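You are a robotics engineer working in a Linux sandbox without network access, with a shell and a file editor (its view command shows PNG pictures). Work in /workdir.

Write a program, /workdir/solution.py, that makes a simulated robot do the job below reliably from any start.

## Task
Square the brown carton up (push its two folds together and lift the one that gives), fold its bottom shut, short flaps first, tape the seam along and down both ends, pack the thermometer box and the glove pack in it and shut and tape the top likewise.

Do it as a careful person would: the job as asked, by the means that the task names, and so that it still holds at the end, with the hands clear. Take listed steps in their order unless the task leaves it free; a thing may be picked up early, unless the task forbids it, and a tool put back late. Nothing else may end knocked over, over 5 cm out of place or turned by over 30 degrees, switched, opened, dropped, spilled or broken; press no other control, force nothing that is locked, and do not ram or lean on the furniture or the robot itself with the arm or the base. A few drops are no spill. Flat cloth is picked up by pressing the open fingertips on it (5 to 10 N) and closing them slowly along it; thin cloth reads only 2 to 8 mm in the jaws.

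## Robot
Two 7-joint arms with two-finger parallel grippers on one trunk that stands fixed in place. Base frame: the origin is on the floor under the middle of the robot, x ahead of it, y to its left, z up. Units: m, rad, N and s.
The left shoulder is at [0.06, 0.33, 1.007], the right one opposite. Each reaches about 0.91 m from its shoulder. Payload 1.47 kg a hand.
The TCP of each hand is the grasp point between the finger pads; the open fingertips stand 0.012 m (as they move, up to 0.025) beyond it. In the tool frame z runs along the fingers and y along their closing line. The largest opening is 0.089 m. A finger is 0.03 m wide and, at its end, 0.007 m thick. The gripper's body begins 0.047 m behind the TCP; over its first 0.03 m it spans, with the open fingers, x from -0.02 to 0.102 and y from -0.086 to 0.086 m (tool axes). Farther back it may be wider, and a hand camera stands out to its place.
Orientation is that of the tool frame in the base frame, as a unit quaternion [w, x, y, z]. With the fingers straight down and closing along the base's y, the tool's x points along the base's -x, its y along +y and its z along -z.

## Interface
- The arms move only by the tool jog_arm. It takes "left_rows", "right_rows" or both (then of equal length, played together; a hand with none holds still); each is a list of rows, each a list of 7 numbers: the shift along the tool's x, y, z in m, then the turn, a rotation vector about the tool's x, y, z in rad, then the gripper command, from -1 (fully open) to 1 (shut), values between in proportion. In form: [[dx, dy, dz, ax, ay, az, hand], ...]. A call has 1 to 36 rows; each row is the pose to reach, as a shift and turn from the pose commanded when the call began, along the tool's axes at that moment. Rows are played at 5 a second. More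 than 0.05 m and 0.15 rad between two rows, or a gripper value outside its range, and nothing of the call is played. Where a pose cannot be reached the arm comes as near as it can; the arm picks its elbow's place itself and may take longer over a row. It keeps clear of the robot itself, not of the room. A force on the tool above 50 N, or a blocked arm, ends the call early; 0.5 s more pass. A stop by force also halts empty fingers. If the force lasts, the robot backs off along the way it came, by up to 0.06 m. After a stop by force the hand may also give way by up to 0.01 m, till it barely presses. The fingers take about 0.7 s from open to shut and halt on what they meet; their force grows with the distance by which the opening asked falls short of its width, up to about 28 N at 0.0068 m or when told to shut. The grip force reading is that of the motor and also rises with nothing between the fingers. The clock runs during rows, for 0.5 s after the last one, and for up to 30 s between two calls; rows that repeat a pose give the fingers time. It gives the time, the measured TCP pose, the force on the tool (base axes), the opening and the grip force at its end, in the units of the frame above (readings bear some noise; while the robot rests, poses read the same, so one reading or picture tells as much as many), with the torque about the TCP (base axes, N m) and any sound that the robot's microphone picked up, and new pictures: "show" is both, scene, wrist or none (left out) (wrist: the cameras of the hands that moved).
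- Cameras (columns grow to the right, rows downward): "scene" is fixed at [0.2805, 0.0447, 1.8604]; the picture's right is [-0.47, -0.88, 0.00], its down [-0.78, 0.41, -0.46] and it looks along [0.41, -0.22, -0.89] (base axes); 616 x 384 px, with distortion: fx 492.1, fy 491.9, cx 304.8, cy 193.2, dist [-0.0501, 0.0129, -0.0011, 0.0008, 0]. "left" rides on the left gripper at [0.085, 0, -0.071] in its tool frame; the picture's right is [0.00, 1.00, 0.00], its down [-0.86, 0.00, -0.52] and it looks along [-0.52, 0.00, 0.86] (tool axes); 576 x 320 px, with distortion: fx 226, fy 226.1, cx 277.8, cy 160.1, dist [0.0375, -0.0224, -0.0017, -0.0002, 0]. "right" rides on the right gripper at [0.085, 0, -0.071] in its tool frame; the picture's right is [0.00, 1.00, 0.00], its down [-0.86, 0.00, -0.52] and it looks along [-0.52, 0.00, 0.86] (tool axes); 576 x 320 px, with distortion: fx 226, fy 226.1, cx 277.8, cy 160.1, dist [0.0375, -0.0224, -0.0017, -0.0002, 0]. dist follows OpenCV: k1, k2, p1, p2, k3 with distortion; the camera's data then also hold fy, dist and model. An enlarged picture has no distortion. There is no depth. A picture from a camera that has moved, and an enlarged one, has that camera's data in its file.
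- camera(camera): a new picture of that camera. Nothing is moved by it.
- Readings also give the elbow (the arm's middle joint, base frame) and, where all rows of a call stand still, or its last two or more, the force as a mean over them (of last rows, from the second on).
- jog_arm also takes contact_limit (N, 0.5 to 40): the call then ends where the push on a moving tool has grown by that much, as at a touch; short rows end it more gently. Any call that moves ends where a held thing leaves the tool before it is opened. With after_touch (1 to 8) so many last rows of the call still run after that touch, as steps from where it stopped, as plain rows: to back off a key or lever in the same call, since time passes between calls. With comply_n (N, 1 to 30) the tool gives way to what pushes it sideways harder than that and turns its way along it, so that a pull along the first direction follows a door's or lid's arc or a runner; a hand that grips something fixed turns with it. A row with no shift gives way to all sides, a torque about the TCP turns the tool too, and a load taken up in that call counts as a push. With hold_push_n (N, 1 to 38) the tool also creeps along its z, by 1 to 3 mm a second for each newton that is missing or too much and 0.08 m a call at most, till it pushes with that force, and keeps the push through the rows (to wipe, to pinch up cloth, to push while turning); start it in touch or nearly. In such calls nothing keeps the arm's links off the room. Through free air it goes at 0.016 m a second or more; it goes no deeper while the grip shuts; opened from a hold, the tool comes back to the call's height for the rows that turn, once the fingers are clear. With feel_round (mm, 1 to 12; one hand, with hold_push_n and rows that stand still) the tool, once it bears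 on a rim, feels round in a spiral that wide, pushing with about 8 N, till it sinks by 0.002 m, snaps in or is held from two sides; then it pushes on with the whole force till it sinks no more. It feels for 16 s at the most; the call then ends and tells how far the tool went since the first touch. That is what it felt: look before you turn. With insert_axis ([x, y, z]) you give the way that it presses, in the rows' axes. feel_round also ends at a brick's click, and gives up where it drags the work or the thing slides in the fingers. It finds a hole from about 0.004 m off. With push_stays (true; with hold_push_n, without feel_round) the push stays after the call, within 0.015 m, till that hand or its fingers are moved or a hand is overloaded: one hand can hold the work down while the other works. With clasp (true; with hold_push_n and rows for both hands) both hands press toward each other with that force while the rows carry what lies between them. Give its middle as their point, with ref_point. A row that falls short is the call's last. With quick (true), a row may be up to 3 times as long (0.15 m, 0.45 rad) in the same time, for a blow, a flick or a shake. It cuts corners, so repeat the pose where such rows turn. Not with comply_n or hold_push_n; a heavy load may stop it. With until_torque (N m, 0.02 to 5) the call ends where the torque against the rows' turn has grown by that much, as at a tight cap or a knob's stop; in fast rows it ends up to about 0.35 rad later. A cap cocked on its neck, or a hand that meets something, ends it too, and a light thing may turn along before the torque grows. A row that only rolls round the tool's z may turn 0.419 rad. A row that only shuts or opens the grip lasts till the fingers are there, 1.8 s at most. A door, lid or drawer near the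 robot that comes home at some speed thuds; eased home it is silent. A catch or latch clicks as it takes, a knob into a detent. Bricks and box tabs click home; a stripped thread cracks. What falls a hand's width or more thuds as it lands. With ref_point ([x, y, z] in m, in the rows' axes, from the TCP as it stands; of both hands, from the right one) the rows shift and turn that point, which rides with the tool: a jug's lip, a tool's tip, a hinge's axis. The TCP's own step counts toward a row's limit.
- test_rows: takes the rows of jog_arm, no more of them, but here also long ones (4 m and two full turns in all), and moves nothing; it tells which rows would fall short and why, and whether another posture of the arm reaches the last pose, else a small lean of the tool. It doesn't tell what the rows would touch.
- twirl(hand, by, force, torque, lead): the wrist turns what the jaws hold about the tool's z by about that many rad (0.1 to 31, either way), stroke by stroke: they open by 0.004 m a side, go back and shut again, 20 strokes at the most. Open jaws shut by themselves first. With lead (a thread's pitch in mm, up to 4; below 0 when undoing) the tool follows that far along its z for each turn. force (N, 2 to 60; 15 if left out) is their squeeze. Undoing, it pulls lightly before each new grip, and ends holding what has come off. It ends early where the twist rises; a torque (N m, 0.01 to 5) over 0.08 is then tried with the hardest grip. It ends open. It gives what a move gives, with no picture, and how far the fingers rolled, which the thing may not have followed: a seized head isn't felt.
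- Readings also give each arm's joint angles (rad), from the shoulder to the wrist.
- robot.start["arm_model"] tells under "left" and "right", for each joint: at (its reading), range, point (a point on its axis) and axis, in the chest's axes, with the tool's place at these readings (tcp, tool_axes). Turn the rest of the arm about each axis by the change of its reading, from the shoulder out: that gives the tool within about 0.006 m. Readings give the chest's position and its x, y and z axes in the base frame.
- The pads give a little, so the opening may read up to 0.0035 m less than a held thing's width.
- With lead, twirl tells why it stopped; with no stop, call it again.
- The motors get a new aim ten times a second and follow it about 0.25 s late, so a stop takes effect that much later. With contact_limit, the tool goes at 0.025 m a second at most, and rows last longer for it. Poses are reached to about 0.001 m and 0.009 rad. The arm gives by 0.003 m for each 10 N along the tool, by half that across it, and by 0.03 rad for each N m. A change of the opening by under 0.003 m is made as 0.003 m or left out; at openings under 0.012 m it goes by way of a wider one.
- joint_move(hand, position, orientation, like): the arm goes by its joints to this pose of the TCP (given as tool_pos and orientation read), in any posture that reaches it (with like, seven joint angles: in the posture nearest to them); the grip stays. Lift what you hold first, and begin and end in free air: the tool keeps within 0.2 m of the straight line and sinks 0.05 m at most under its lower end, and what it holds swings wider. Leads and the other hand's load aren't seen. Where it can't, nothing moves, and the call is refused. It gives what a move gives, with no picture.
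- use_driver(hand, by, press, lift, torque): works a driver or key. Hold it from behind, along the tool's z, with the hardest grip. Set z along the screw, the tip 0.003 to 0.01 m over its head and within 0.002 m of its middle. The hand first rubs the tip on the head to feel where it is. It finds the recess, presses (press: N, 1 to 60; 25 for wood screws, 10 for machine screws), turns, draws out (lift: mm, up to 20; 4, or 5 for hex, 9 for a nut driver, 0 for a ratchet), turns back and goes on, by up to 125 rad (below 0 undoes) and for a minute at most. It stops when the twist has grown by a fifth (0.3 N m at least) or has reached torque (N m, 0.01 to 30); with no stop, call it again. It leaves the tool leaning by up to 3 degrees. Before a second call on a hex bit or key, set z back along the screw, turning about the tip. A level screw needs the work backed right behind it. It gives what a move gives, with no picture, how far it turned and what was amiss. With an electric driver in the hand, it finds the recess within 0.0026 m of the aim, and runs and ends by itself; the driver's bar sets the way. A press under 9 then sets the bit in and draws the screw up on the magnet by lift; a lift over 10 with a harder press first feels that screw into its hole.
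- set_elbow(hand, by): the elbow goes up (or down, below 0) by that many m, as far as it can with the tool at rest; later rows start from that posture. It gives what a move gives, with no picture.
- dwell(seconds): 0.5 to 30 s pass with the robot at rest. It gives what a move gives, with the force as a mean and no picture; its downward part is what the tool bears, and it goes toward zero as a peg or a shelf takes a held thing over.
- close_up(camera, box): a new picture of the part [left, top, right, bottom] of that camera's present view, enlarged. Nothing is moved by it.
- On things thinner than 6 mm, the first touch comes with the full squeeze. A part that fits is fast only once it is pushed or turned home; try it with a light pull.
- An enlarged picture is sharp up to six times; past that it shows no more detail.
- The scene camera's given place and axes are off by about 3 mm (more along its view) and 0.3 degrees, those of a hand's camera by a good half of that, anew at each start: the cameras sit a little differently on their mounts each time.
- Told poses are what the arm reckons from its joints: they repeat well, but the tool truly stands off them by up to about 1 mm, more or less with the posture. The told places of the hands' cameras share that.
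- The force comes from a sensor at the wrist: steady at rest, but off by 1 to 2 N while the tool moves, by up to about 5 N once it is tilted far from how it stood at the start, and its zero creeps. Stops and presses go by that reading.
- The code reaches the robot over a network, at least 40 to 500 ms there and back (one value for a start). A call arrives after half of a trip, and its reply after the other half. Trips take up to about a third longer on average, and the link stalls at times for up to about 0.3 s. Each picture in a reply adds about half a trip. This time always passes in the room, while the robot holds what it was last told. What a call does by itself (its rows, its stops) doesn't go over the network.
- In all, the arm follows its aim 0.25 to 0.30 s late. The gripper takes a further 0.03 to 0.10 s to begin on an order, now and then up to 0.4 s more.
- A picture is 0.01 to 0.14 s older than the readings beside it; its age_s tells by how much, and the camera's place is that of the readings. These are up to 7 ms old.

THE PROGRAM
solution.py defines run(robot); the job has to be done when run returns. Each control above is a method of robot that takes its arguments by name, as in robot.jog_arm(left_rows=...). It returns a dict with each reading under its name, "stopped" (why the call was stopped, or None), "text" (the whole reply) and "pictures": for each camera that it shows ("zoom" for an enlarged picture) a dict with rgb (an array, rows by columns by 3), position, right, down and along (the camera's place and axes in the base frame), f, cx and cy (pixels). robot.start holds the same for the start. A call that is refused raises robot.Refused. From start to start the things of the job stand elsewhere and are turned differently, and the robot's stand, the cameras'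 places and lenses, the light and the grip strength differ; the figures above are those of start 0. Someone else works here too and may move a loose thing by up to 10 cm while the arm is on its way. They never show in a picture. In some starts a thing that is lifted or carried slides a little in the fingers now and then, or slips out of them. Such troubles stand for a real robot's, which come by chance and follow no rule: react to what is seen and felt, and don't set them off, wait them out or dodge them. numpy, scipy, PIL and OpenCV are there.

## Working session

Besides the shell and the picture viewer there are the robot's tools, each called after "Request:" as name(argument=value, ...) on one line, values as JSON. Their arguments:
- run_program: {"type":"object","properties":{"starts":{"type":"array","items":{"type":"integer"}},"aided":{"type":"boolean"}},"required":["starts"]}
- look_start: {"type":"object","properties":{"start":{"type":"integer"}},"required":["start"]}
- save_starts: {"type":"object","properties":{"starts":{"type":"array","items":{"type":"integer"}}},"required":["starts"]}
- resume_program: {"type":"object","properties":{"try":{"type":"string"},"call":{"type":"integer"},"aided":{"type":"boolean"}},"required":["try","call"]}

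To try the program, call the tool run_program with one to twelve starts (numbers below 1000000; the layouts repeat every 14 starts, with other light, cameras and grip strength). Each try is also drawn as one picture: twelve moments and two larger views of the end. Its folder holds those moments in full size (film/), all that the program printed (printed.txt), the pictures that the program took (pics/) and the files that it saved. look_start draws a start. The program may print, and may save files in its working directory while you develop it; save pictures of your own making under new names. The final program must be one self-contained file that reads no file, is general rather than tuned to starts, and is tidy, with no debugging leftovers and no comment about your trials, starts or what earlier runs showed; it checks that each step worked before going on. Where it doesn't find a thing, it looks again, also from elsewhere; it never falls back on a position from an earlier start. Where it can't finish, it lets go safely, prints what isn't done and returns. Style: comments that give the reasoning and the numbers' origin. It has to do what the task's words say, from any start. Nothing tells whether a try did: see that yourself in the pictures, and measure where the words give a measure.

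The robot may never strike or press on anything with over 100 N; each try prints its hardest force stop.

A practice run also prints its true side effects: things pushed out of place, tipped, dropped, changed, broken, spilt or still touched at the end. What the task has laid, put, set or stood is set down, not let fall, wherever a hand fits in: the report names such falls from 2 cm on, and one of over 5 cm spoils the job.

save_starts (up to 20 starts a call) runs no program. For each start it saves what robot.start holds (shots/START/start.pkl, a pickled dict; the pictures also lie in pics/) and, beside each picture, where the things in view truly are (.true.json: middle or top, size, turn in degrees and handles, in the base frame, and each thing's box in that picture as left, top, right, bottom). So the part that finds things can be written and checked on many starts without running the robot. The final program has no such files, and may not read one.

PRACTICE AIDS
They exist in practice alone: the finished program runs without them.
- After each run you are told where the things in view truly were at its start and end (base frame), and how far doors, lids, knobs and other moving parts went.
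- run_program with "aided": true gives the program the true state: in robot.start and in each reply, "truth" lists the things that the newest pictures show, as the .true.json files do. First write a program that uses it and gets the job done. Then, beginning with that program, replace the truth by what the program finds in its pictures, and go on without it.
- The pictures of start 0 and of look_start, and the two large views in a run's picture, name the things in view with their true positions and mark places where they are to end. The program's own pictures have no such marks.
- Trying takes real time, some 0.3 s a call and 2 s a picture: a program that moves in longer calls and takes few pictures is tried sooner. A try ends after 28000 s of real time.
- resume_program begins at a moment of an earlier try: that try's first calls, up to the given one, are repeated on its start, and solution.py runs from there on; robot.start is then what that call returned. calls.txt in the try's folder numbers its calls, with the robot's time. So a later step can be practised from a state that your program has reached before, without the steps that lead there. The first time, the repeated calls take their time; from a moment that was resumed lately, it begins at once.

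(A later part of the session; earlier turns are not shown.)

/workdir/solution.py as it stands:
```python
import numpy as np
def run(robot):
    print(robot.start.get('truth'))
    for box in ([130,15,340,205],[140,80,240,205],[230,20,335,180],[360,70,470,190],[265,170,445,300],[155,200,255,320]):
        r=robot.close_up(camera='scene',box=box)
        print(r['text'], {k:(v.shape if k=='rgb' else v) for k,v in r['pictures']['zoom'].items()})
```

View /workdir/tmp/a.png

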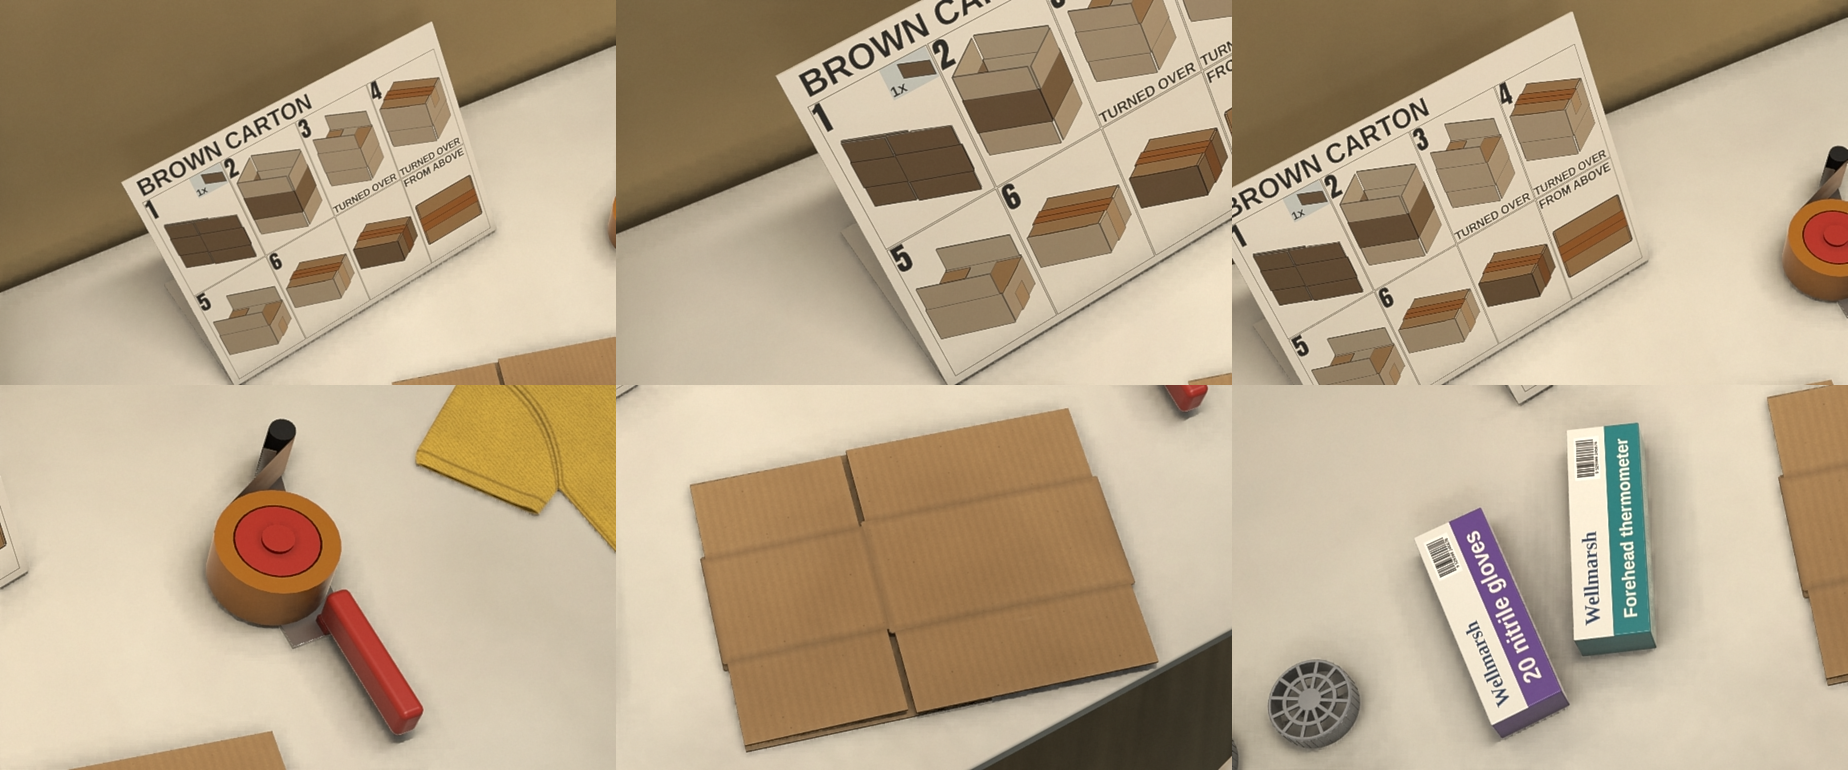

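View /workdir/runs/002_start0/film.png

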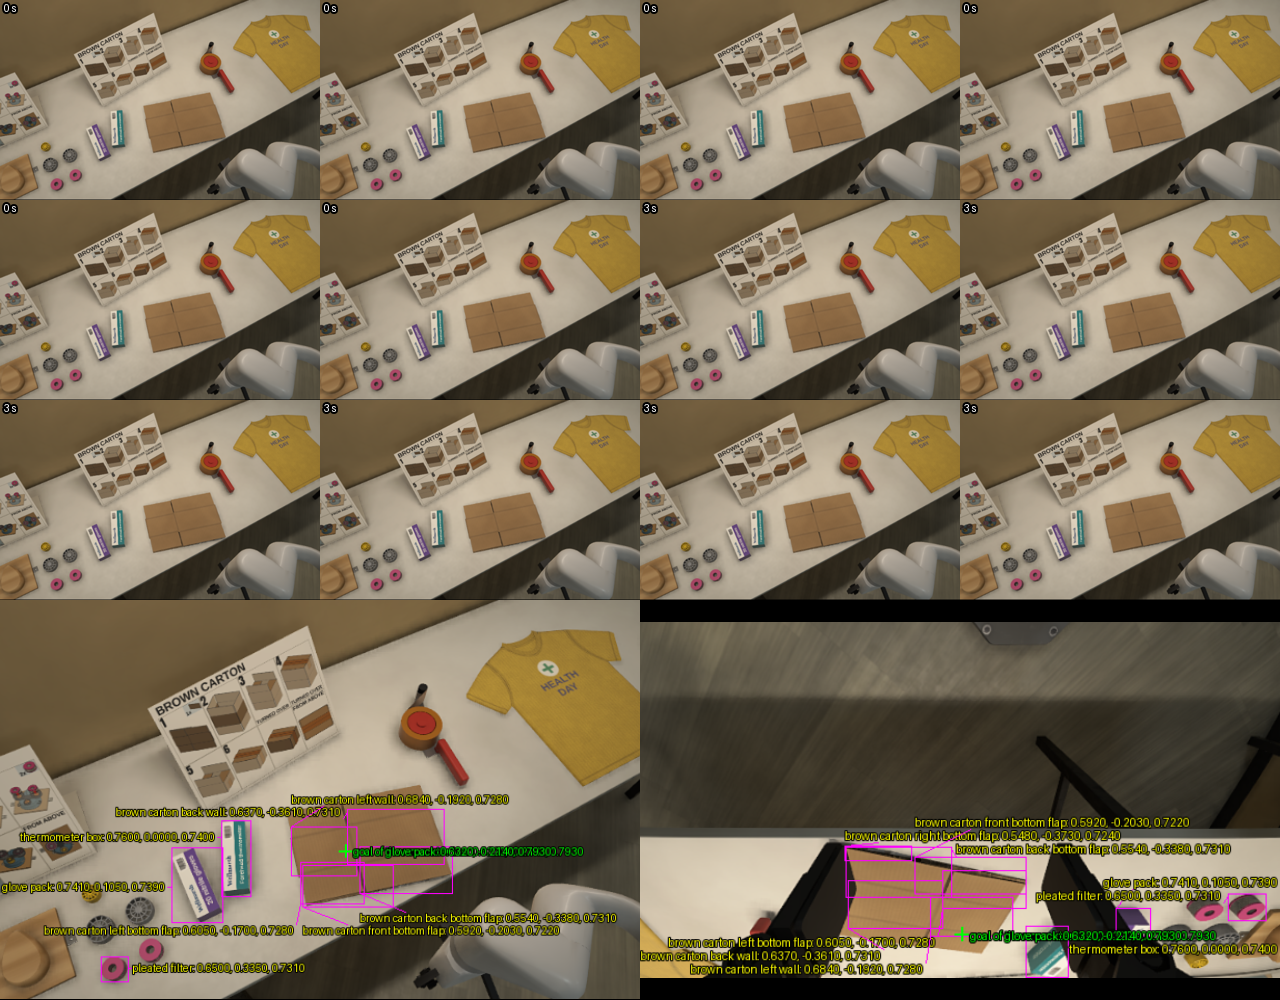

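```bash
mkdir -p /workdir/dev && cd /workdir/dev && cat > base.py <<'E'
import numpy as np, cv2
from scipy.spatial.transform import Rotation as Rot
np.set_printoptions(precision=4, suppress=True, linewidth=160)
X, Y, Z = np.eye(3)
def unit(v):
    v = np.asarray(v, float); return v / np.linalg.norm(v)
def rot(axis, deg):
    return Rot.from_rotvec(unit(axis) * np.radians(deg)).as_matrix()
def frame(z, x=None, y=None):
    z = unit(z)
    if x is not None:
        x = unit(np.asarray(x, float) - z * (z @ np.asarray(x, float))); y = np.cross(z, x)
    else:
        y = unit(np.asarray(y, float) - z * (z @ np.asarray(y, float))); x = np.cross(y, z)
    return np.column_stack([x, y, z])
def q2m(q): return Rot.from_quat([q[1], q[2], q[3], q[0]]).as_matrix()
def m2q(R):
    q = Rot.from_matrix(R).as_quat(); return [q[3], q[0], q[1], q[2]]
def logm(R): return Rot.from_matrix(R).as_rotvec()
def expm(v): return Rot.from_rotvec(v).as_matrix()
DOWN = frame(-Z, x=-X)
def grip_for(width): return float(np.clip(1 - 2 * width / 0.0887, -1, 1))
class Bot:
    def __init__(s, robot):
        s.r = robot; s.last = robot.start
        s.cmd = {h: s.pose(h) for h in ('left', 'right')}
        s.grip = {h: (1.0 if s.last[h + '_grasp_force'] > 5 else grip_for(s.last[h + '_grip_width'])) for h in ('left', 'right')}
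    def pose(s, h): return np.array(s.last[h + '_tool_pos']), q2m(s.last[h + '_orientation'])
    def force(s, h): return np.array(s.last[h + '_wrist_force'])
    def torque(s, h): return np.array(s.last[h + '_torque'])
    def width(s, h): return s.last[h + '_grip_width']
    def joints(s, h): return np.array(s.last[h + '_joint angles'])
    def take(s, r):
        s.last = {**s.last, **r}; return r
    def play(s, paths, **kw):
        """paths: hand -> list of (p, R, grip), one per row."""
        n = max(len(v) for v in paths.values())
        paths = {h: list(v) + [v[-1]] * (n - len(v)) for h, v in paths.items()}
        for i in range(0, n, 36):
            args = {}
            for h, v in paths.items():
                p0, R0 = s.cmd[h]
                args[h + '_rows'] = [[*map(float, R0.T @ (p - p0)), *map(float, logm(R0.T @ R)), float(g)] for p, R, g in v[i:i + 36]]
            r = s.take(s.r.jog_arm(**args, **kw))
            for h, v in paths.items():
                p, R, g = v[i:i + 36][-1]
                s.grip[h] = g
                s.cmd[h] = s.pose(h) if r['stopped'] else (p, R)
            if r['stopped']:
                print('STOP', r['stopped']); return r
        return r
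    def move(s, left=None, right=None, step=0.04, turn=0.12, hold=0, **kw):
        """each hand: (p,R,g) or list of these; None entries keep the value."""
        goals = {h: (v if isinstance(v, list) else [v]) for h, v in (('left', left), ('right', right)) if v is not None}
        m = max(len(v) for v in goals.values())
        cur = {h: (*s.cmd[h], s.grip[h]) for h in goals}; paths = {h: [] for h in goals}
        for k in range(m):
            nxt = {}
            for h, v in goals.items():
                w = tuple(v[min(k, len(v) - 1)]) + (None,) * 3
                nxt[h] = tuple(c if x is None else (np.asarray(x, float) if j < 2 else x) for j, (x, c) in enumerate(zip(w[:3], cur[h])))
            n = max(1, *[int(np.ceil(max(np.linalg.norm(nxt[h][0] - cur[h][0]) / step, np.linalg.norm(logm(cur[h][1].T @ nxt[h][1])) / turn) - 1e-6)) for h in goals])
            for h in goals:
                (p0, R0, g0), (p1, R1, g1) = cur[h], nxt[h]; w = logm(R0.T @ R1)
                paths[h] += [(p0 + (p1 - p0) * i / n, R0 @ expm(w * i / n), g1) for i in range(1, n + 1)]
            cur = nxt
        for h in goals: paths[h] += [paths[h][-1]] * hold
        return s.play(paths, **kw)
    def jmove(s, h, p, R, like=None):
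        kw = {} if like is None else {'like': [float(x) for x in like]}
        r = s.take(s.r.joint_move(hand=h, position=[float(x) for x in p], orientation=[float(x) for x in m2q(R)], **kw))
        s.cmd[h] = s.pose(h) if r['stopped'] else (np.array(p, float), R)
        if r['stopped']: print('STOP', r['stopped'])
        return r
    def pic(s, cam):
        r = s.r.camera(camera=cam); s.truth = r.get('truth'); return r['pictures'][cam]
    def zoom(s, cam, box): return s.r.close_up(camera=cam, box=[int(x) for x in box])['pictures']['zoom']
    def say(s, tag=''):
        out = f"{tag} t={s.last['time_s']:.0f}"
        for h in ('left', 'right'):
            p, R = s.pose(h)
            out += f" | {h[0]} p={p} e={np.round(1000*(p - s.cmd[h][0]),1)} a={np.degrees(np.linalg.norm(logm(R.T@s.cmd[h][1]))):.1f} F={np.round(s.force(h),1)} w={s.width(h):.4f}"
        print(out)
def project(pic, P):
    d = np.atleast_2d(P) - pic['position']; z = d @ pic['along']
    x, y = d @ pic['right'] / z, d @ pic['down'] / z
    k1, k2, p1, p2, k3 = pic.get('dist', np.zeros(5)); r2 = x * x + y * y
    k = 1 + k1 * r2 + k2 * r2 ** 2 + k3 * r2 ** 3
    xd = x * k + 2 * p1 * x * y + p2 * (r2 + 2 * x * x); yd = y * k + p1 * (r2 + 2 * y * y) + 2 * p2 * x * y
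    return np.column_stack([pic['f'] * xd + pic['cx'], pic.get('fy', pic['f']) * yd + pic['cy']])
def zoom_at(b, cam, pic, P, half):
    c = project(pic, P)[0]; d = (np.asarray(P) - pic['position']) @ pic['along']; r = half * pic['f'] / d
    H, W = pic['rgb'].shape[:2]
    return b.zoom(cam, [max(0, c[0] - r * W / H), max(0, c[1] - r), min(W, c[0] + r * W / H), min(H, c[1] + r)])
CAM_P = np.array([0.085, 0, -0.071]); CAM_A = unit([-0.517, 0, 0.856]); CAM_D = unit([-0.856, 0, -0.517])
def look_pose(target, along, dist, up):
    """tool pose whose camera looks along `along` at target, picture's up toward `up`"""
    a = unit(along); d = unit(-np.asarray(up, float) + a * (a @ np.asarray(up, float))); r = np.cross(d, a)
    R = np.column_stack([r, d, a]) @ np.column_stack([Y, CAM_D, CAM_A]).T
    return np.asarray(target) - a * dist - R @ CAM_P, R
E
cat > mk.sh <<'E'
#!/bin/bash
# usage: mk.sh part1 part2 ... -> /workdir/solution.py
cd /workdir/dev; cat "$@" > /workdir/solution.py; python3 -c "import ast;ast.parse(open('/workdir/solution.py').read())"
E
chmod +x mk.sh
cat > mont.py <<'E'
import sys, glob, cv2, numpy as np, os
# mont.py run pattern cols [scale] [from to]
run = sorted(glob.glob('/workdir/runs/*'), key=os.path.getmtime)[-1] if sys.argv[1]=='last' else glob.glob(f'/workdir/runs/{sys.argv[1]}*')[0]
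f = sorted(glob.glob(run + '/' + sys.argv[2]))
cols = int(sys.argv[3]); sc = float(sys.argv[4]) if len(sys.argv) > 4 else 1
if len(sys.argv) > 5: f = eval('f[' + sys.argv[5] + ']') if ':' in sys.argv[5] else [f[int(i)] for i in sys.argv[5].split(',')]
ims = []
for x in f:
    im = cv2.imread(x); im = cv2.resize(im, None, fx=sc, fy=sc, interpolation=cv2.INTER_AREA if sc < 1 else cv2.INTER_CUBIC)
    cv2.putText(im, os.path.basename(x)[:-4], (4, 14), 0, 0.5, (0, 255, 255), 1); ims.append(im)
H = max(i.shape[0] for i in ims); W = max(i.shape[1] for i in ims)
out = np.zeros((H * -(-len(ims) // cols), W * cols, 3), np.uint8)
for k, im in enumerate(ims): out[k // cols * H:k // cols * H + im.shape[0], k % cols * W:k % cols * W + im.shape[1]] = im
cv2.imwrite('/workdir/tmp/a.png', out); print(run, len(ims), out.shape)
E
cat > e1.py <<'E'
def run(robot):
    b = Bot(robot)
    G = np.array([0.75, -0.56, 0.75])
    r = b.move(right=([0.6, -0.5, 1.0],))
    print(r['text']); print(r.keys())
    r = robot.test_rows(right_rows=[[-0.5,0,0,0,0,0,-1]]); print(r)
    for tgt, al, d, up in [(G, [0.05,0,-1], 0.28, -X), (G+[0.08,0,0], [0.05,0,-1], 0.2, -X), (G+[0.06,0,0], [0.1,-0.8,-1], 0.22, [0,-1,0.5]), (G+[0.06,0,0], [0.1,-1,-0.5], 0.25, [0,0,1])]:
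        p, R = look_pose(tgt, al, d, up)
        print(p, R)
        try:
            b.move(right=(b.cmd['right'][0]*[1,1,0]+[0,0,0.98],))
            b.jmove('right', [p[0],p[1],0.98], R)
            b.move(right=(p, R)); b.say()
        except robot.Refused as e:
            print('refused', e); continue
        pic = b.pic('right'); print([t for t in b.truth if 'gun' in t['name'] or 'tape' in t['name']])
        zoom_at(b, 'right', pic, G+[0.09,0,0], 0.07)
        b.pic('scene')
E
./mk.sh base.py e1.py
```

```text
(no output)
```

Request:
run_program(starts=[8], aided=true)

```text
start 8: the program ran to its end; ended at 7 s after 10 calls; force stops 0; side effects: none; picture: runs/003_start8/film.png
truly, at the start (base frame, m): brown carton middle [0.686, -0.155, 0.722], turned -102.0 degrees; thermometer box middle [0.79, 0.02, 0.74], turned 9.0 degrees; brown carton inside top [0.642, -0.146, 0.793], turned -102.0 degrees; glove pack middle [0.709, 0.128, 0.739], turned -3.0 degrees; brown carton back bottom flap middle [0.572, -0.274, 0.731], turned to 0.0 degrees (shut 90.0, open 0.0); brown carton back wall middle [0.657, -0.292, 0.731], turned to 178.0 degrees (shut 90.0, open 0.0); brown carton back top flap middle [0.741, -0.31, 0.731], turned to 0.0 degrees (shut 90.0, open 0.0); brown carton front bottom flap middle [0.601, -0.137, 0.722], turned to 0.0 degrees (shut 90.0, open 0.0); pleated filter middle [0.65, 0.25, 0.731], turned 180.0 degrees; brown carton left bottom flap middle [0.612, -0.104, 0.728], turned to 0.0 degrees (shut 90.0, open 0.0); brown carton left wall middle [0.693, -0.121, 0.728], turned to 2.0 degrees (shut 90.0, open 0.0); pleated filter middle [0.65, 0.335, 0.731], turned 180.0 degrees; red tape gun middle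 [0.736, -0.562, 0.749], turned -5.0 degrees; filter cover middle [0.745, 0.243, 0.732], turned 180.0 degrees; brown carton front top flap middle [0.77, -0.173, 0.722], turned to 0.0 degrees (shut 90.0, open 0.0); brown carton left top flap middle [0.774, -0.138, 0.728], turned to 0.0 degrees (shut 90.0, open 0.0)
truly, at the end (base frame, m): brown carton middle [0.686, -0.155, 0.722], turned -102.0 degrees; thermometer box middle [0.79, 0.02, 0.74], turned 9.0 degrees; brown carton inside top [0.642, -0.146, 0.793], turned -102.0 degrees; glove pack middle [0.709, 0.128, 0.739], turned -3.0 degrees; red tape gun middle [0.736, -0.562, 0.749], turned -5.0 degrees; brown carton right wall middle [0.649, -0.327, 0.724], turned to 2.0 degrees (shut 90.0, open 0.0); brown carton right bottom flap middle [0.569, -0.309, 0.724], turned to -0.0 degrees (shut 90.0, open 0.0); brown carton right top flap middle [0.73, -0.343, 0.724], turned to -0.0 degrees (shut 90.0, open 0.0); brown carton back wall middle [0.657, -0.292, 0.731], turned to 178.0 degrees (shut 90.0, open 0.0); brown carton back bottom flap middle [0.572, -0.274, 0.731], turned to 0.0 degrees (shut 90.0, open 0.0); brown carton back top flap middle [0.741, -0.31, 0.731], turned to 0.0 degrees (shut 90.0, open 0.0); pleated filter middle [0.65, 0.25, 0.731], turned 180.0 degrees; brown carton left bottom flap middle [0.612, -0.104, 0.728], turned to 0.0 degrees (shut 90.0, open 0.0); pleated filter middle [0.65, 0.335, 0.731], turned 180.0 degrees; filter cover middle [0.745, 0.243, 0.732], turned 180.0 degrees; brown carton front bottom flap middle [0.601, -0.137, 0.722], turned to 0.0 degrees (shut 90.0, open 0.0)
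truly, parts that move: brown carton back bottom flap turns from 90 (shut) to 0 (open) degrees: 0 at the start, 0 to 0 on the way, 0 at the end; brown carton back wall turns from 90 (shut) to 0 (open) degrees: 178 at the start, 178 to 178 on the way, 178 at the end; brown carton back top flap turns from 90 (shut) to 0 (open) degrees: 0 at the start, 0 to 0 on the way, 0 at the end; brown carton front bottom flap turns from 90 (shut) to 0 (open) degrees: 0 at the start, 0 to 0 on the way, 0 at the end; brown carton left bottom flap turns from 90 (shut) to 0 (open) degrees: 0 at the start, 0 to 0 on the way, 0 at the end; brown carton left wall turns from 90 (shut) to 0 (open) degrees: 2 at the start, 2 to 2 on the way, 2 at the end; brown carton front top flap turns from 90 (shut) to 0 (open) degrees: 0 at the start, 0 to 0 on the way, 0 at the end; brown carton left top flap turns from 90 (shut) to 0 (open) degrees: 0 at the start, 0 to 0 on the way, 0 at the end
ame': 'brown carton back wall', 'centre': [0.657, -0.292, 0.731], 'moves': 'turns', 'axis': [-0.98, 0.21, 0.0], 'pivot': [0.635, -0.395, 0.729], 'now': 178.0, 'shut_open': [90.0, 0.0]}, {'name': 'pleated filter', 'centre': [0.65, 0.25, 0.731], 'size': [0.048, 0.048, 0.022], 'yaw': 180.0, 'tilt': 0, 'foot_top_z': [0.72, 0.742]}, {'name': 'brown carton back bottom flap', 'centre': [0.572, -0.274, 0.731], 'handles': [[0.538, -0.302, 0.731]], 'moves': 'turns', 'axis': [-0.21, -0.98, 0.0], 'pivot': [0.607, -0.282, 0.731], 'now': 0.0, 'shut_open': [90.0, 0.0]}, {'name': 'brown carton back top flap', 'centre': [0.741, -0.31, 0.731], 'handles': [[0.768, -0.316, 0.731]], 'moves': 'turns', 'axis': [0.21, 0.98, 0.0], 'pivot': [0.706, -0.303, 0.731], 'now': 0.0, 'shut_open': [90.0, 0.0]}, {'name': 'brown carton left bottom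 flap', 'centre': [0.612, -0.104, 0.728], 'handles': [[0.581, -0.12, 0.729]], 'moves': 'turns', 'axis': [-0.21, -0.98, 0.03], 'pivot': [0.647, -0.111, 0.728], 'now': 0.0, 'shut_open': [90.0, 0.0]}, {'name': 'pleated filter', 'centre': [0.65, 0.335, 0.731], 'size': [0.048, 0.048, 0.022], 'yaw': 180.0, 'tilt': 0, 'foot_top_z': [0.72, 0.742]}, {'name': 'filter cover', 'centre': [0.745, 0.243, 0.732], 'size': [0.059, 0.059, 0.024], 'yaw': 180.0, 'tilt': 0, 'foot_top_z': [0.72, 0.743]}, {'name': 'brown carton front bottom flap', 'centre': [0.601, -0.137, 0.722], 'handles': [[0.582, -0.098, 0.722]], 'moves': 'turns', 'axis': [0.21, 0.98, 0.0], 'pivot': [0.636, -0.145, 0.722], 'now': 0.0, 'shut_open': [90.0, 0.0]}, {'name': 'brown carton left wall', 'centre': [0.693, -0.121, 0.728], 'moves': 'turns', 'axis': [-0.98, 0.21, 0.0], 'pivot': [0.678, -0.189, 0.729], 'now': 2.0, 'shut_open': [90.0, 0.0]}, {'name': 'filter cover', 'centre': [0.745, 0.335, 0.732], 'size': [0.059, 0.059, 0.024], 'yaw': 180.0, 'tilt': 0, 'foot_top_z': [0.72, 0.743]}], 'pictures': {}}
[ 0.7773 -0.56    0.9269] [[-0.8807  0.     -0.4736]
 [ 0.      1.      0.    ]
 [ 0.4736  0.     -0.8807]]
refused it found no way there; nothing moved
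[ 0.8612 -0.56    0.847 ] [[-0.8807  0.     -0.4736]
 [ 0.      1.      0.    ]
 [ 0.4736  0.     -0.8807]]
refused it found no way there; nothing moved
[ 0.8016 -0.46    0.8173] [[-0.0545 -0.9968  0.058 ]
 [-0.347  -0.0356 -0.9372]
 [ 0.9363 -0.0712 -0.344 ]]
refused it found no way there; nothing moved
[ 0.7955 -0.4146  0.7824] [[-0.0081 -0.995   0.0992]
 [ 0.0812 -0.0995 -0.9917]
 [ 0.9967  0.      0.0816]]
refused it found no way there; nothing moved
```

```bash
cd /workdir; cut -c1-700 runs/003_start8/printed.txt | head -30; cat > dev/kin.py <<'E'
class Arm:
    def __init__(s, start, h):
        m = start['arm_model'][h]
        s.c = np.array(start['chest position']); s.C = np.array(start['chest axes']).T
        s.at = np.array(m['at']); s.lim = np.array(m['range']); s.pt = np.array(m['point']); s.ax = np.array([unit(a) for a in m['axis']])
        s.tcp = np.array(m['tcp']); u, _, vt = np.linalg.svd(np.array(m['tool_axes']).T); s.R0 = u @ vt
        s.K = np.array([[[0, -a[2], a[1]], [a[2], 0, -a[0]], [-a[1], a[0], 0]] for a in s.ax]); s.K2 = s.K @ s.K
    def fk(s, q):
        d = np.asarray(q) - s.at
        Rs = np.eye(3) + np.sin(d)[:, None, None] * s.K + (1 - np.cos(d))[:, None, None] * s.K2
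        R, t = s.C, s.c; pts = np.empty((7, 3)); axs = np.empty((7, 3))
        for i in range(7):
            pts[i] = R @ s.pt[i] + t; axs[i] = R @ s.ax[i]
            R = R @ Rs[i]; t = pts[i] - R @ s.pt[i]
        return R @ s.tcp + t, R @ s.R0, pts, axs
    def ik(s, p, R, q0, it=60, margin=0.03, null=None):
        q = np.array(q0, float); lo, hi = s.lim[:, 0] + margin, s.lim[:, 1] - margin
        for k in range(it):
            pc, Rc, pts, axs = s.fk(q)
            e = np.r_[p - pc, 0.25 * cv2.Rodrigues(R @ Rc.T)[0].ravel()]
            if e @ e < 1e-8: return q, True
            J = np.vstack([np.cross(axs, pc - pts).T, 0.25 * axs.T])
            for _ in range(2):
                dq = J.T @ np.linalg.solve(J @ J.T + 1e-4 * np.eye(6), e)
                stuck = ((q <= lo) & (dq < 0)) | ((q >= hi) & (dq > 0))
                if not stuck.any(): break
                J[:, stuck] = 0
            q = np.clip(q + dq * min(1, 0.4 / (np.abs(dq).max() + 1e-9)), lo, hi)
        return q, False
E
cat > dev/off.py <<'E'
import pickle, json, sys
exec(open('/workdir/dev/base.py').read()); exec(open('/workdir/dev/kin.py').read())
def load(i): return pickle.load(open(f'/workdir/shots/{i}/start.pkl','rb'))
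S=load(8); A={h:Arm(S,h) for h in ('left','right')}
rng=np.random.default_rng(0)
def sols(h,p,R,n=30):
    a=A[h]; out=[]
    for k in range(n):
        q0=a.at if k==0 else a.at+rng.normal(0,1,7)*[.5,.4,.7,.5,1.5,.8,2.5]
        q,ok=a.ik(np.array(p,float),R,np.clip(q0,a.lim[:,0],a.lim[:,1]))
        if ok: out.append(q)
    return out
E
cd dev; python3 -c "
exec(open('off.py').read())
for h in A:
    p,R,pts,axs=A[h].fk(np.zeros(7)); print(h,p,'\n',R,'\n',pts,'\n',axs)
# reach map, tool down
for z in (0.75,0.9,1.0,1.1):
    print('z',z)
    for y in (0.3,0.1,-0.1,-0.3,-0.5,-0.6,-0.7):
        xs=[x for x in np.arange(0.5,1.0,0.02) if A['right'].ik(np.array([x,y,z]),DOWN,A['right'].at,it=100)[1]]
        print(y, round(max(xs),2) if xs else None, end='; ')
    print()
"

```

```text
time_s: 1.8
left_tool_pos: [0.4976, 0.108, 1.0134]
left_orientation: [0.0, 0.0, 1.0, 0.0]
left_wrist_force: [0.0, -0.1, -0.1]
left_torque: [0.02, 0.01, 0.0]
left_grip_width: 0.0889
left_grasp_force: 0.2
left_joint angles: [0.279, 0.045, 0.195, 1.857, -0.009, 1.241, -2.665]
left_elbow: [0.1191, 0.3019, 1.2971]
right_tool_pos: [0.6003, -0.4998, 0.9995]
right_orientation: [0.0, 0.0, 1.0, 0.0]
right_wrist_force: [-0.2, 0.0, 0.0]
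right_torque: [-0.01, -0.02, -0.01]
right_grip_width: 0.0889
right_grasp_force: 0.0
right_joint angles: [1.913, -0.707, -1.806, 1.506, -0.688, 1.47, -3.021]
right_elbow: [0.175, -0.501, 1.222]
right joints allow a turn about the tool's z of: [6.283, -0.175]
chest position: [-0.0, 0.0, 1.0069]
chest axes: [[1.0, 0.0, 0.0], [0.0, 1.0, 0.0], [0.0, 0.0, 1.0]]
dict_keys(['stopped', 'text', 'time_s', 'left_tool_pos', 'left_orientation', 'left_wrist_force', 'left_torque', 'left_grip_width', 'left_grasp_force', 'left_joint angles', 'left_elbow', 'right_tool_pos', 'right_orientation', 'right_wrist_force', 'right_torque', 'right_grip_width', 'right_grasp_force', 'right_joint angles', 'right_elbow', "right joints allow a turn about the tool's z of", 'chest position', 'chest axes', 'truth', 'pictures'])
{'stopped': None, 'text': 'right hand would fall short: row 1 (row 1: joint 7 at its end (1 is at the shoulder); short by 0.395 m and 0.0 rad; no clear posture reaches the last pose from here)', 'right hand would fall short': 'row 1 (row 1: joint 7 at its end (1 is at the shoulder); short by 0.395 m and 0.0 rad; no clear posture reaches the last pose from here)', 'truth': [{'name': 'brown carton', 'centre': [0.686, -0.155, 0.722], 'size': [0.21, 0.101, 0.004], 'yaw': -102.0, 'tilt': 0, 'foot_top_z': [0.72, 0.723]}, {'name': 'thermometer box', 'centre': [0.79, 0.02, 0.74], 'size': [0.17, 0.056, 0.04], 'yaw': 9.0, 'tilt': 0, 'foot_top_z': [0.72, 0.76]}, {'name': 'brown carton inside', 'top': [
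[ 0.7773 -0.56    0.9269] [[-0.8807  0.     -0.4736]
 [ 0.      1.      0.    ]
 [ 0.4736  0.     -0.8807]]
refused it found no way there; nothing moved
[ 0.8612 -0.56    0.847 ] [[-0.8807  0.     -0.4736]
 [ 0.      1.      0.    ]
 [ 0.4736  0.     -0.8807]]
refused it found no way there; nothing moved
left [-0.0411  0.33    1.8892] 
 [[-1.     -0.0005 -0.    ]
 [ 0.0005 -1.      0.0001]
 [-0.      0.0001  1.    ]] 
 [[ 0.06    0.33    1.0069]
 [ 0.06    0.33    1.0069]
 [ 0.0601  0.3299  1.2999]
 [ 0.1125  0.3299  1.2999]
 [ 0.035   0.33    1.6424]
 [ 0.035   0.33    1.6424]
 [-0.0411  0.33    1.7394]] 
 [[ 0.      0.     -1.    ]
 [ 0.0004  1.      0.    ]
 [ 0.0001  0.0001 -1.    ]
 [ 0.0005  1.     -0.    ]
 [ 0.     -0.0001 -1.    ]
 [ 0.0005  1.     -0.0001]
 [ 0.     -0.0001 -1.    ]]
right [-0.0414 -0.3301  1.8892] 
 [[-1.     -0.0002  0.    ]
 [ 0.0002 -1.     -0.0001]
 [ 0.     -0.0001  1.    ]] 
 [[ 0.0598 -0.33    1.0069]
 [ 0.0598 -0.33    1.0069]
 [ 0.0597 -0.33    1.2999]
 [ 0.1123 -0.3301  1.2999]
 [ 0.0347 -0.33    1.6424]
 [ 0.0347 -0.33    1.6424]
 [-0.0413 -0.33    1.7394]] 
 [[ 0.      0.      1.    ]
 [ 0.0005  1.      0.    ]
 [-0.0001  0.      1.    ]
 [ 0.0004  1.      0.    ]
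 [-0.0001 -0.      1.    ]
 [ 0.0003  1.     -0.    ]
 [ 0.     -0.0001  1.    ]]
z 0.75
0.3 None; 0.1 None; -0.1 0.72; -0.3 0.78; -0.5 0.74; -0.6 0.64; -0.7 None; 
z 0.9
0.3 None; 0.1 None; -0.1 0.7; -0.3 0.76; -0.5 0.72; -0.6 0.64; -0.7 None; 
z 1.0
0.3 None; 0.1 None; -0.1 0.66; -0.3 0.72; -0.5 0.68; -0.6 0.6; -0.7 None; 
z 1.1
0.3 None; 0.1 0.5; -0.1 0.62; -0.3 0.68; -0.5 0.64; -0.6 0.54; -0.7 None; 
```

```bash
cd /workdir/dev; cat >> kin.py <<'E'
NATURAL = np.array([0, 0.3, 0, 1.3, 0, 1.0, 0])
def best_q(arm, p, R, n=40, seed=0, near=None):
    rng = np.random.default_rng(seed); best = None
    for k in range(n):
        q0 = NATURAL + rng.normal(0, 1, 7) * [.5, .3, .5, .4, 1.0, .6, 1.5]
        q, ok = arm.ik(np.array(p, float), R, np.clip(q0, arm.lim[:, 0], arm.lim[:, 1]), margin=0.1)
        if ok:
            c = np.sum(((q - (NATURAL if near is None else near)) * [1, 1, 1, .5, .7, .5, .4]) ** 2)
            if best is None or c < best[0]: best = (c, q)
    return None if best is None else best[1]
E
cat > e1.py <<'E'
G = np.array([0.75, -0.56, 0.75])
VIEWS = [(G, [0.0,0,-1], 0.28, X), (G+[0.08,0,0], [0.0,0,-1], 0.19, X), (G+[0.06,0,0], [0.3,-0.5,-1], 0.2, [0.5,-1,0]), (G+[0.06,0,0], [0.3,-1,-0.7], 0.22, [0,0,1]), (G+[0.0,0,0], [0.4,1,-0.7], 0.2, [0,0,1]),(G+[0.09,0,0], [-0.5,0,-1], 0.17, [1,0,0])]
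def run(robot):
    b = Bot(robot); A = Arm(robot.start, 'right')
    for tgt, al, d, up in VIEWS:
        p, R = look_pose(tgt, al, d, up)
        try:
            b.move(right=(b.cmd['right'][0]*[1,1,0]+[0,0,0.95],))
            p1 = [p[0]-0.02,p[1],0.95]
            b.jmove('right', p1, R, best_q(A, p1, R))
            b.move(right=(p, R)); b.say(); print(b.joints('right'))
        except robot.Refused as e:
            print('refused', e); continue
        pic = b.pic('right'); print([t for t in b.truth if 'gun' in t['name'] or 'tape' in t['name']])
        zoom_at(b, 'right', pic, G+[0.09,0,0], 0.06)
        b.pic('scene')
E
./mk.sh base.py kin.py e1.py; python3 -c "
exec(open('off.py').read()); exec(open('e1.py').read())
for v in VIEWS:
    p,R=look_pose(*v); print(p,R[:,2],best_q(A['right'],p,R))
"
```

```text
[ 0.7139 -0.56    0.9253] [ 0.517  0.    -0.856] [-0.3294  0.4946 -0.0406  1.6884  0.4464  0.4848 -0.7076]
[ 0.7939 -0.56    0.8353] [ 0.517  0.    -0.856] [-0.3394  0.8876  0.0231  1.3065  0.349   0.4532 -0.6064]
[ 0.7721 -0.4906  0.8142] [ 0.4114 -0.7748 -0.4801] [ 0.1847  0.9257 -0.319   1.4335 -1.2838  0.7098  2.1847]
[ 0.7767 -0.4491  0.7843] [ 0.287  -0.9568 -0.0473] [ 0.3366  1.369  -0.3556  0.9816 -1.2994  1.2782  2.3017]
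[ 0.713  -0.6524  0.7717] [ 0.3712  0.928  -0.033 ] None
[ 0.8369 -0.56    0.8245] [ 0.0796  0.     -0.9968] None
```

```bash
cd /workdir/dev; sed -i 's/^VIEWS.*/VIEWS = [(G, [0.0,0,-1], 0.28, X), (G+[0.08,0,0], [0.0,0,-1], 0.19, X), (G+[0.06,0,0], [0.3,-0.5,-1], 0.2, [0.5,-1,0]), (G+[0.06,0,0], [0.3,-1,-0.9], 0.22, [0,0,1]), (G+[0.0,0,0], [1,0.1,-1.0], 0.24, [0,0,1]),(G+[0.05,0,0], [0.5,0.5,-1], 0.22, [1,0.5,0])]/' e1.py; ./mk.sh base.py kin.py e1.py; python3 -c "
exec(open('off.py').read()); exec(open('e1.py').read())
for v in VIEWS:
    p,R=look_pose(*v); print(p,R[:,2],best_q(A['right'],p,R))
"
```

```text
[ 0.7139 -0.56    0.9253] [ 0.517  0.    -0.856] [-0.3294  0.4946 -0.0406  1.6884  0.4464  0.4848 -0.7076]
[ 0.7939 -0.56    0.8353] [ 0.517  0.    -0.856] [-0.3394  0.8876  0.0231  1.3065  0.349   0.4532 -0.6064]
[ 0.7721 -0.4906  0.8142] [ 0.4114 -0.7748 -0.4801] [ 0.1847  0.9257 -0.319   1.4335 -1.2838  0.7098  2.1847]
[ 0.7781 -0.4538  0.798 ] [ 0.2833 -0.9443 -0.1673] [ 0.318   1.2525 -0.3378  1.0765 -1.2524  1.1849  2.255 ]
[ 0.6293 -0.5721  0.8199] [ 0.9666  0.0967 -0.2373] [-0.562   1.0067 -0.1902  1.9187 -0.8198 -1.2873  0.2812]
[ 0.724  -0.6167  0.8249] [ 0.764   0.4876 -0.4226] [-0.6518  0.9307  0.0108  1.371   1.4428  1.0205 -1.9439]
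```

Request:
run_program(starts=[8], aided=true)

```text
start 8: the program ran to its end; ended at 43 s after 36 calls; force stops 0; side effects: none; picture: runs/004_start8/film.png
truly, at the start (base frame, m): brown carton middle [0.686, -0.155, 0.722], turned -102.0 degrees; thermometer box middle [0.79, 0.02, 0.74], turned 9.0 degrees; brown carton inside top [0.642, -0.146, 0.793], turned -102.0 degrees; glove pack middle [0.709, 0.128, 0.739], turned -3.0 degrees; brown carton back bottom flap middle [0.572, -0.274, 0.731], turned to 0.0 degrees (shut 90.0, open 0.0); brown carton back wall middle [0.657, -0.292, 0.731], turned to 178.0 degrees (shut 90.0, open 0.0); brown carton back top flap middle [0.741, -0.31, 0.731], turned to 0.0 degrees (shut 90.0, open 0.0); brown carton front bottom flap middle [0.601, -0.137, 0.722], turned to 0.0 degrees (shut 90.0, open 0.0); pleated filter middle [0.65, 0.25, 0.731], turned 180.0 degrees; brown carton left bottom flap middle [0.612, -0.104, 0.728], turned to 0.0 degrees (shut 90.0, open 0.0); brown carton left wall middle [0.693, -0.121, 0.728], turned to 2.0 degrees (shut 90.0, open 0.0); pleated filter middle [0.65, 0.335, 0.731], turned 180.0 degrees; red tape gun middle [0.736, -0.562, 0.749], turned -5.0 degrees; filter cover middle [0.745, 0.243, 0.732], turned 180.0 degrees; brown carton front top flap middle [0.77, -0.173, 0.722], turned to 0.0 degrees (shut 90.0, open 0.0); brown carton left top flap middle [0.774, -0.138, 0.728], turned to 0.0 degrees (shut 90.0, open 0.0)
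truly, at the end (base frame, m): brown carton middle [0.686, -0.155, 0.722], turned -102.0 degrees; thermometer box middle [0.79, 0.02, 0.74], turned 9.0 degrees; brown carton inside top [0.642, -0.146, 0.793], turned -102.0 degrees; glove pack middle [0.709, 0.128, 0.739], turned -3.0 degrees; red tape gun middle [0.736, -0.562, 0.749], turned -5.0 degrees; brown carton right top flap middle [0.73, -0.343, 0.724], turned to -0.0 degrees (shut 90.0, open 0.0); brown carton right wall middle [0.649, -0.327, 0.724], turned to 2.0 degrees (shut 90.0, open 0.0); brown carton back top flap middle [0.741, -0.31, 0.731], turned to 0.0 degrees (shut 90.0, open 0.0); brown carton back wall middle [0.657, -0.292, 0.731], turned to 178.0 degrees (shut 90.0, open 0.0); pleated filter middle [0.65, 0.25, 0.731], turned 180.0 degrees; brown carton right bottom flap middle [0.569, -0.309, 0.724], turned to -0.0 degrees (shut 90.0, open 0.0); brown carton left bottom flap middle [0.612, -0.104, 0.728], turned to 0.0 degrees (shut 90.0, open 0.0); brown carton back bottom flap middle [0.572, -0.274, 0.731], turned to 0.0 degrees (shut 90.0, open 0.0); pleated filter middle [0.65, 0.335, 0.731], turned 180.0 degrees; filter cover middle [0.745, 0.243, 0.732], turned 180.0 degrees; brown carton front bottom flap middle [0.601, -0.137, 0.722], turned to 0.0 degrees (shut 90.0, open 0.0)
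truly, parts that move: brown carton back bottom flap turns from 90 (shut) to 0 (open) degrees: 0 at the start, 0 to 0 on the way, 0 at the end; brown carton back wall turns from 90 (shut) to 0 (open) degrees: 178 at the start, 178 to 178 on the way, 178 at the end; brown carton back top flap turns from 90 (shut) to 0 (open) degrees: 0 at the start, 0 to 0 on the way, 0 at the end; brown carton front bottom flap turns from 90 (shut) to 0 (open) degrees: 0 at the start, 0 to 0 on the way, 0 at the end; brown carton left bottom flap turns from 90 (shut) to 0 (open) degrees: 0 at the start, 0 to 0 on the way, 0 at the end; brown carton left wall turns from 90 (shut) to 0 (open) degrees: 2 at the start, 2 to 2 on the way, 2 at the end; brown carton front top flap turns from 90 (shut) to 0 (open) degrees: 0 at the start, 0 to 0 on the way, 0 at the end; brown carton left top flap turns from 90 (shut) to 0 (open) degrees: 0 at the start, 0 to 0 on the way, 0 at the end
 t=6 | l p=[0.4975 0.1082 1.0134] e=[0.  0.2 0.1] a=0.0 F=[-0.1 -0.1 -0.1] w=0.0889 | r p=[ 0.714  -0.5606  0.9259] e=[ 0.1 -0.6  0.6] a=0.2 F=[0.1 0.  0.1] w=0.0889
[-0.291  0.494 -0.086  1.688  0.483  0.489 -0.73 ]
[{'name': 'red tape gun', 'centre': [0.736, -0.562, 0.749], 'size': [0.307, 0.125, 0.058], 'yaw': -5.0, 'tilt': 0, 'foot_top_z': [0.72, 0.778], 'handles': [[0.641, -0.571, 0.749]]}]
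 t=11 | l p=[0.4975 0.1082 1.0133] e=[0.  0.2 0. ] a=0.0 F=[ 0.  -0.1 -0.2] w=0.0889 | r p=[ 0.7937 -0.56    0.8351] e=[-0.2  0.  -0.2] a=0.1 F=[-0.3  0.4 -0.6] w=0.0889
[-0.335  0.885  0.017  1.311  0.356  0.45  -0.611]
[{'name': 'red tape gun', 'centre': [0.736, -0.562, 0.749], 'size': [0.307, 0.125, 0.058], 'yaw': -5.0, 'tilt': 0, 'foot_top_z': [0.72, 0.778], 'handles': [[0.641, -0.571, 0.749]]}]
 t=20 | l p=[0.4975 0.1083 1.0134] e=[0.  0.3 0.1] a=0.0 F=[ 0.  -0.2  0. ] w=0.0889 | r p=[ 0.7716 -0.4907  0.8138] e=[-0.5 -0.1 -0.4] a=0.1 F=[-0.1  0.2 -0.1] w=0.0889
[ 0.199  0.929 -0.34   1.438 -1.271  0.698  2.183]
[{'name': 'red tape gun', 'centre': [0.736, -0.562, 0.749], 'size': [0.307, 0.125, 0.058], 'yaw': -5.0, 'tilt': 0, 'foot_top_z': [0.72, 0.778], 'handles': [[0.641, -0.571, 0.749]]}]
 t=26 | l p=[0.4973 0.1083 1.0134] e=[-0.2  0.3  0.1] a=0.0 F=[-0.2  0.   0. ] w=0.0889 | r p=[ 0.7792 -0.4537  0.7998] e=[1.1 0.1 1.8] a=0.4 F=[0.3 0.4 0.7] w=0.0889
[ 0.209  1.232 -0.127  1.061 -1.433  1.29   2.274]
[{'name': 'red tape gun', 'centre': [0.736, -0.562, 0.749], 'size': [0.307, 0.125, 0.058], 'yaw': -5.0, 'tilt': 0, 'foot_top_z': [0.72, 0.778], 'handles': [[0.641, -0.571, 0.749]]}]
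 t=34 | l p=[0.4974 0.1083 1.0134] e=[-0.1  0.3  0.1] a=0.0 F=[0. 0. 0.] w=0.0889 | r p=[ 0.6296 -0.5722  0.8205] e=[ 0.3 -0.1  0.6] a=0.1 F=[-0.3 -0.2 -0.2] w=0.0889
[-0.583  1.002 -0.164  1.923 -0.824 -1.276  0.264]
[{'name': 'red tape gun', 'centre': [0.736, -0.562, 0.749], 'size': [0.307, 0.125, 0.058], 'yaw': -5.0, 'tilt': 0, 'foot_top_z': [0.72, 0.778], 'handles': [[0.641, -0.571, 0.749]]}]
 t=42 | l p=[0.4975 0.1083 1.0134] e=[0.  0.3 0.1] a=0.0 F=[ 0.   0.1 -0.1] w=0.0889 | r p=[ 0.724  -0.6168  0.8242] e=[-0.  -0.1 -0.7] a=0.2 F=[-0.4  0.1 -0.3] w=0.0889
[-0.641  0.934 -0.009  1.368  1.457  1.033 -1.946]
[{'name': 'red tape gun', 'centre': [0.736, -0.562, 0.749], 'size': [0.307, 0.125, 0.058], 'yaw': -5.0, 'tilt': 0, 'foot_top_z': [0.72, 0.778], 'handles': [[0.641, -0.571, 0.749]]}]
```

```bash
cd /workdir/dev; python3 mont.py last 'pics/*_right.png' 3 1 1: ; cp ../tmp/a.png ../tmp/b.png; python3 mont.py last 'pics/*_zoom.png' 3 1
```

```text
/workdir/runs/004_start8 6 (640, 1728, 3)
/workdir/runs/004_start8 6 (640, 1728, 3)
```

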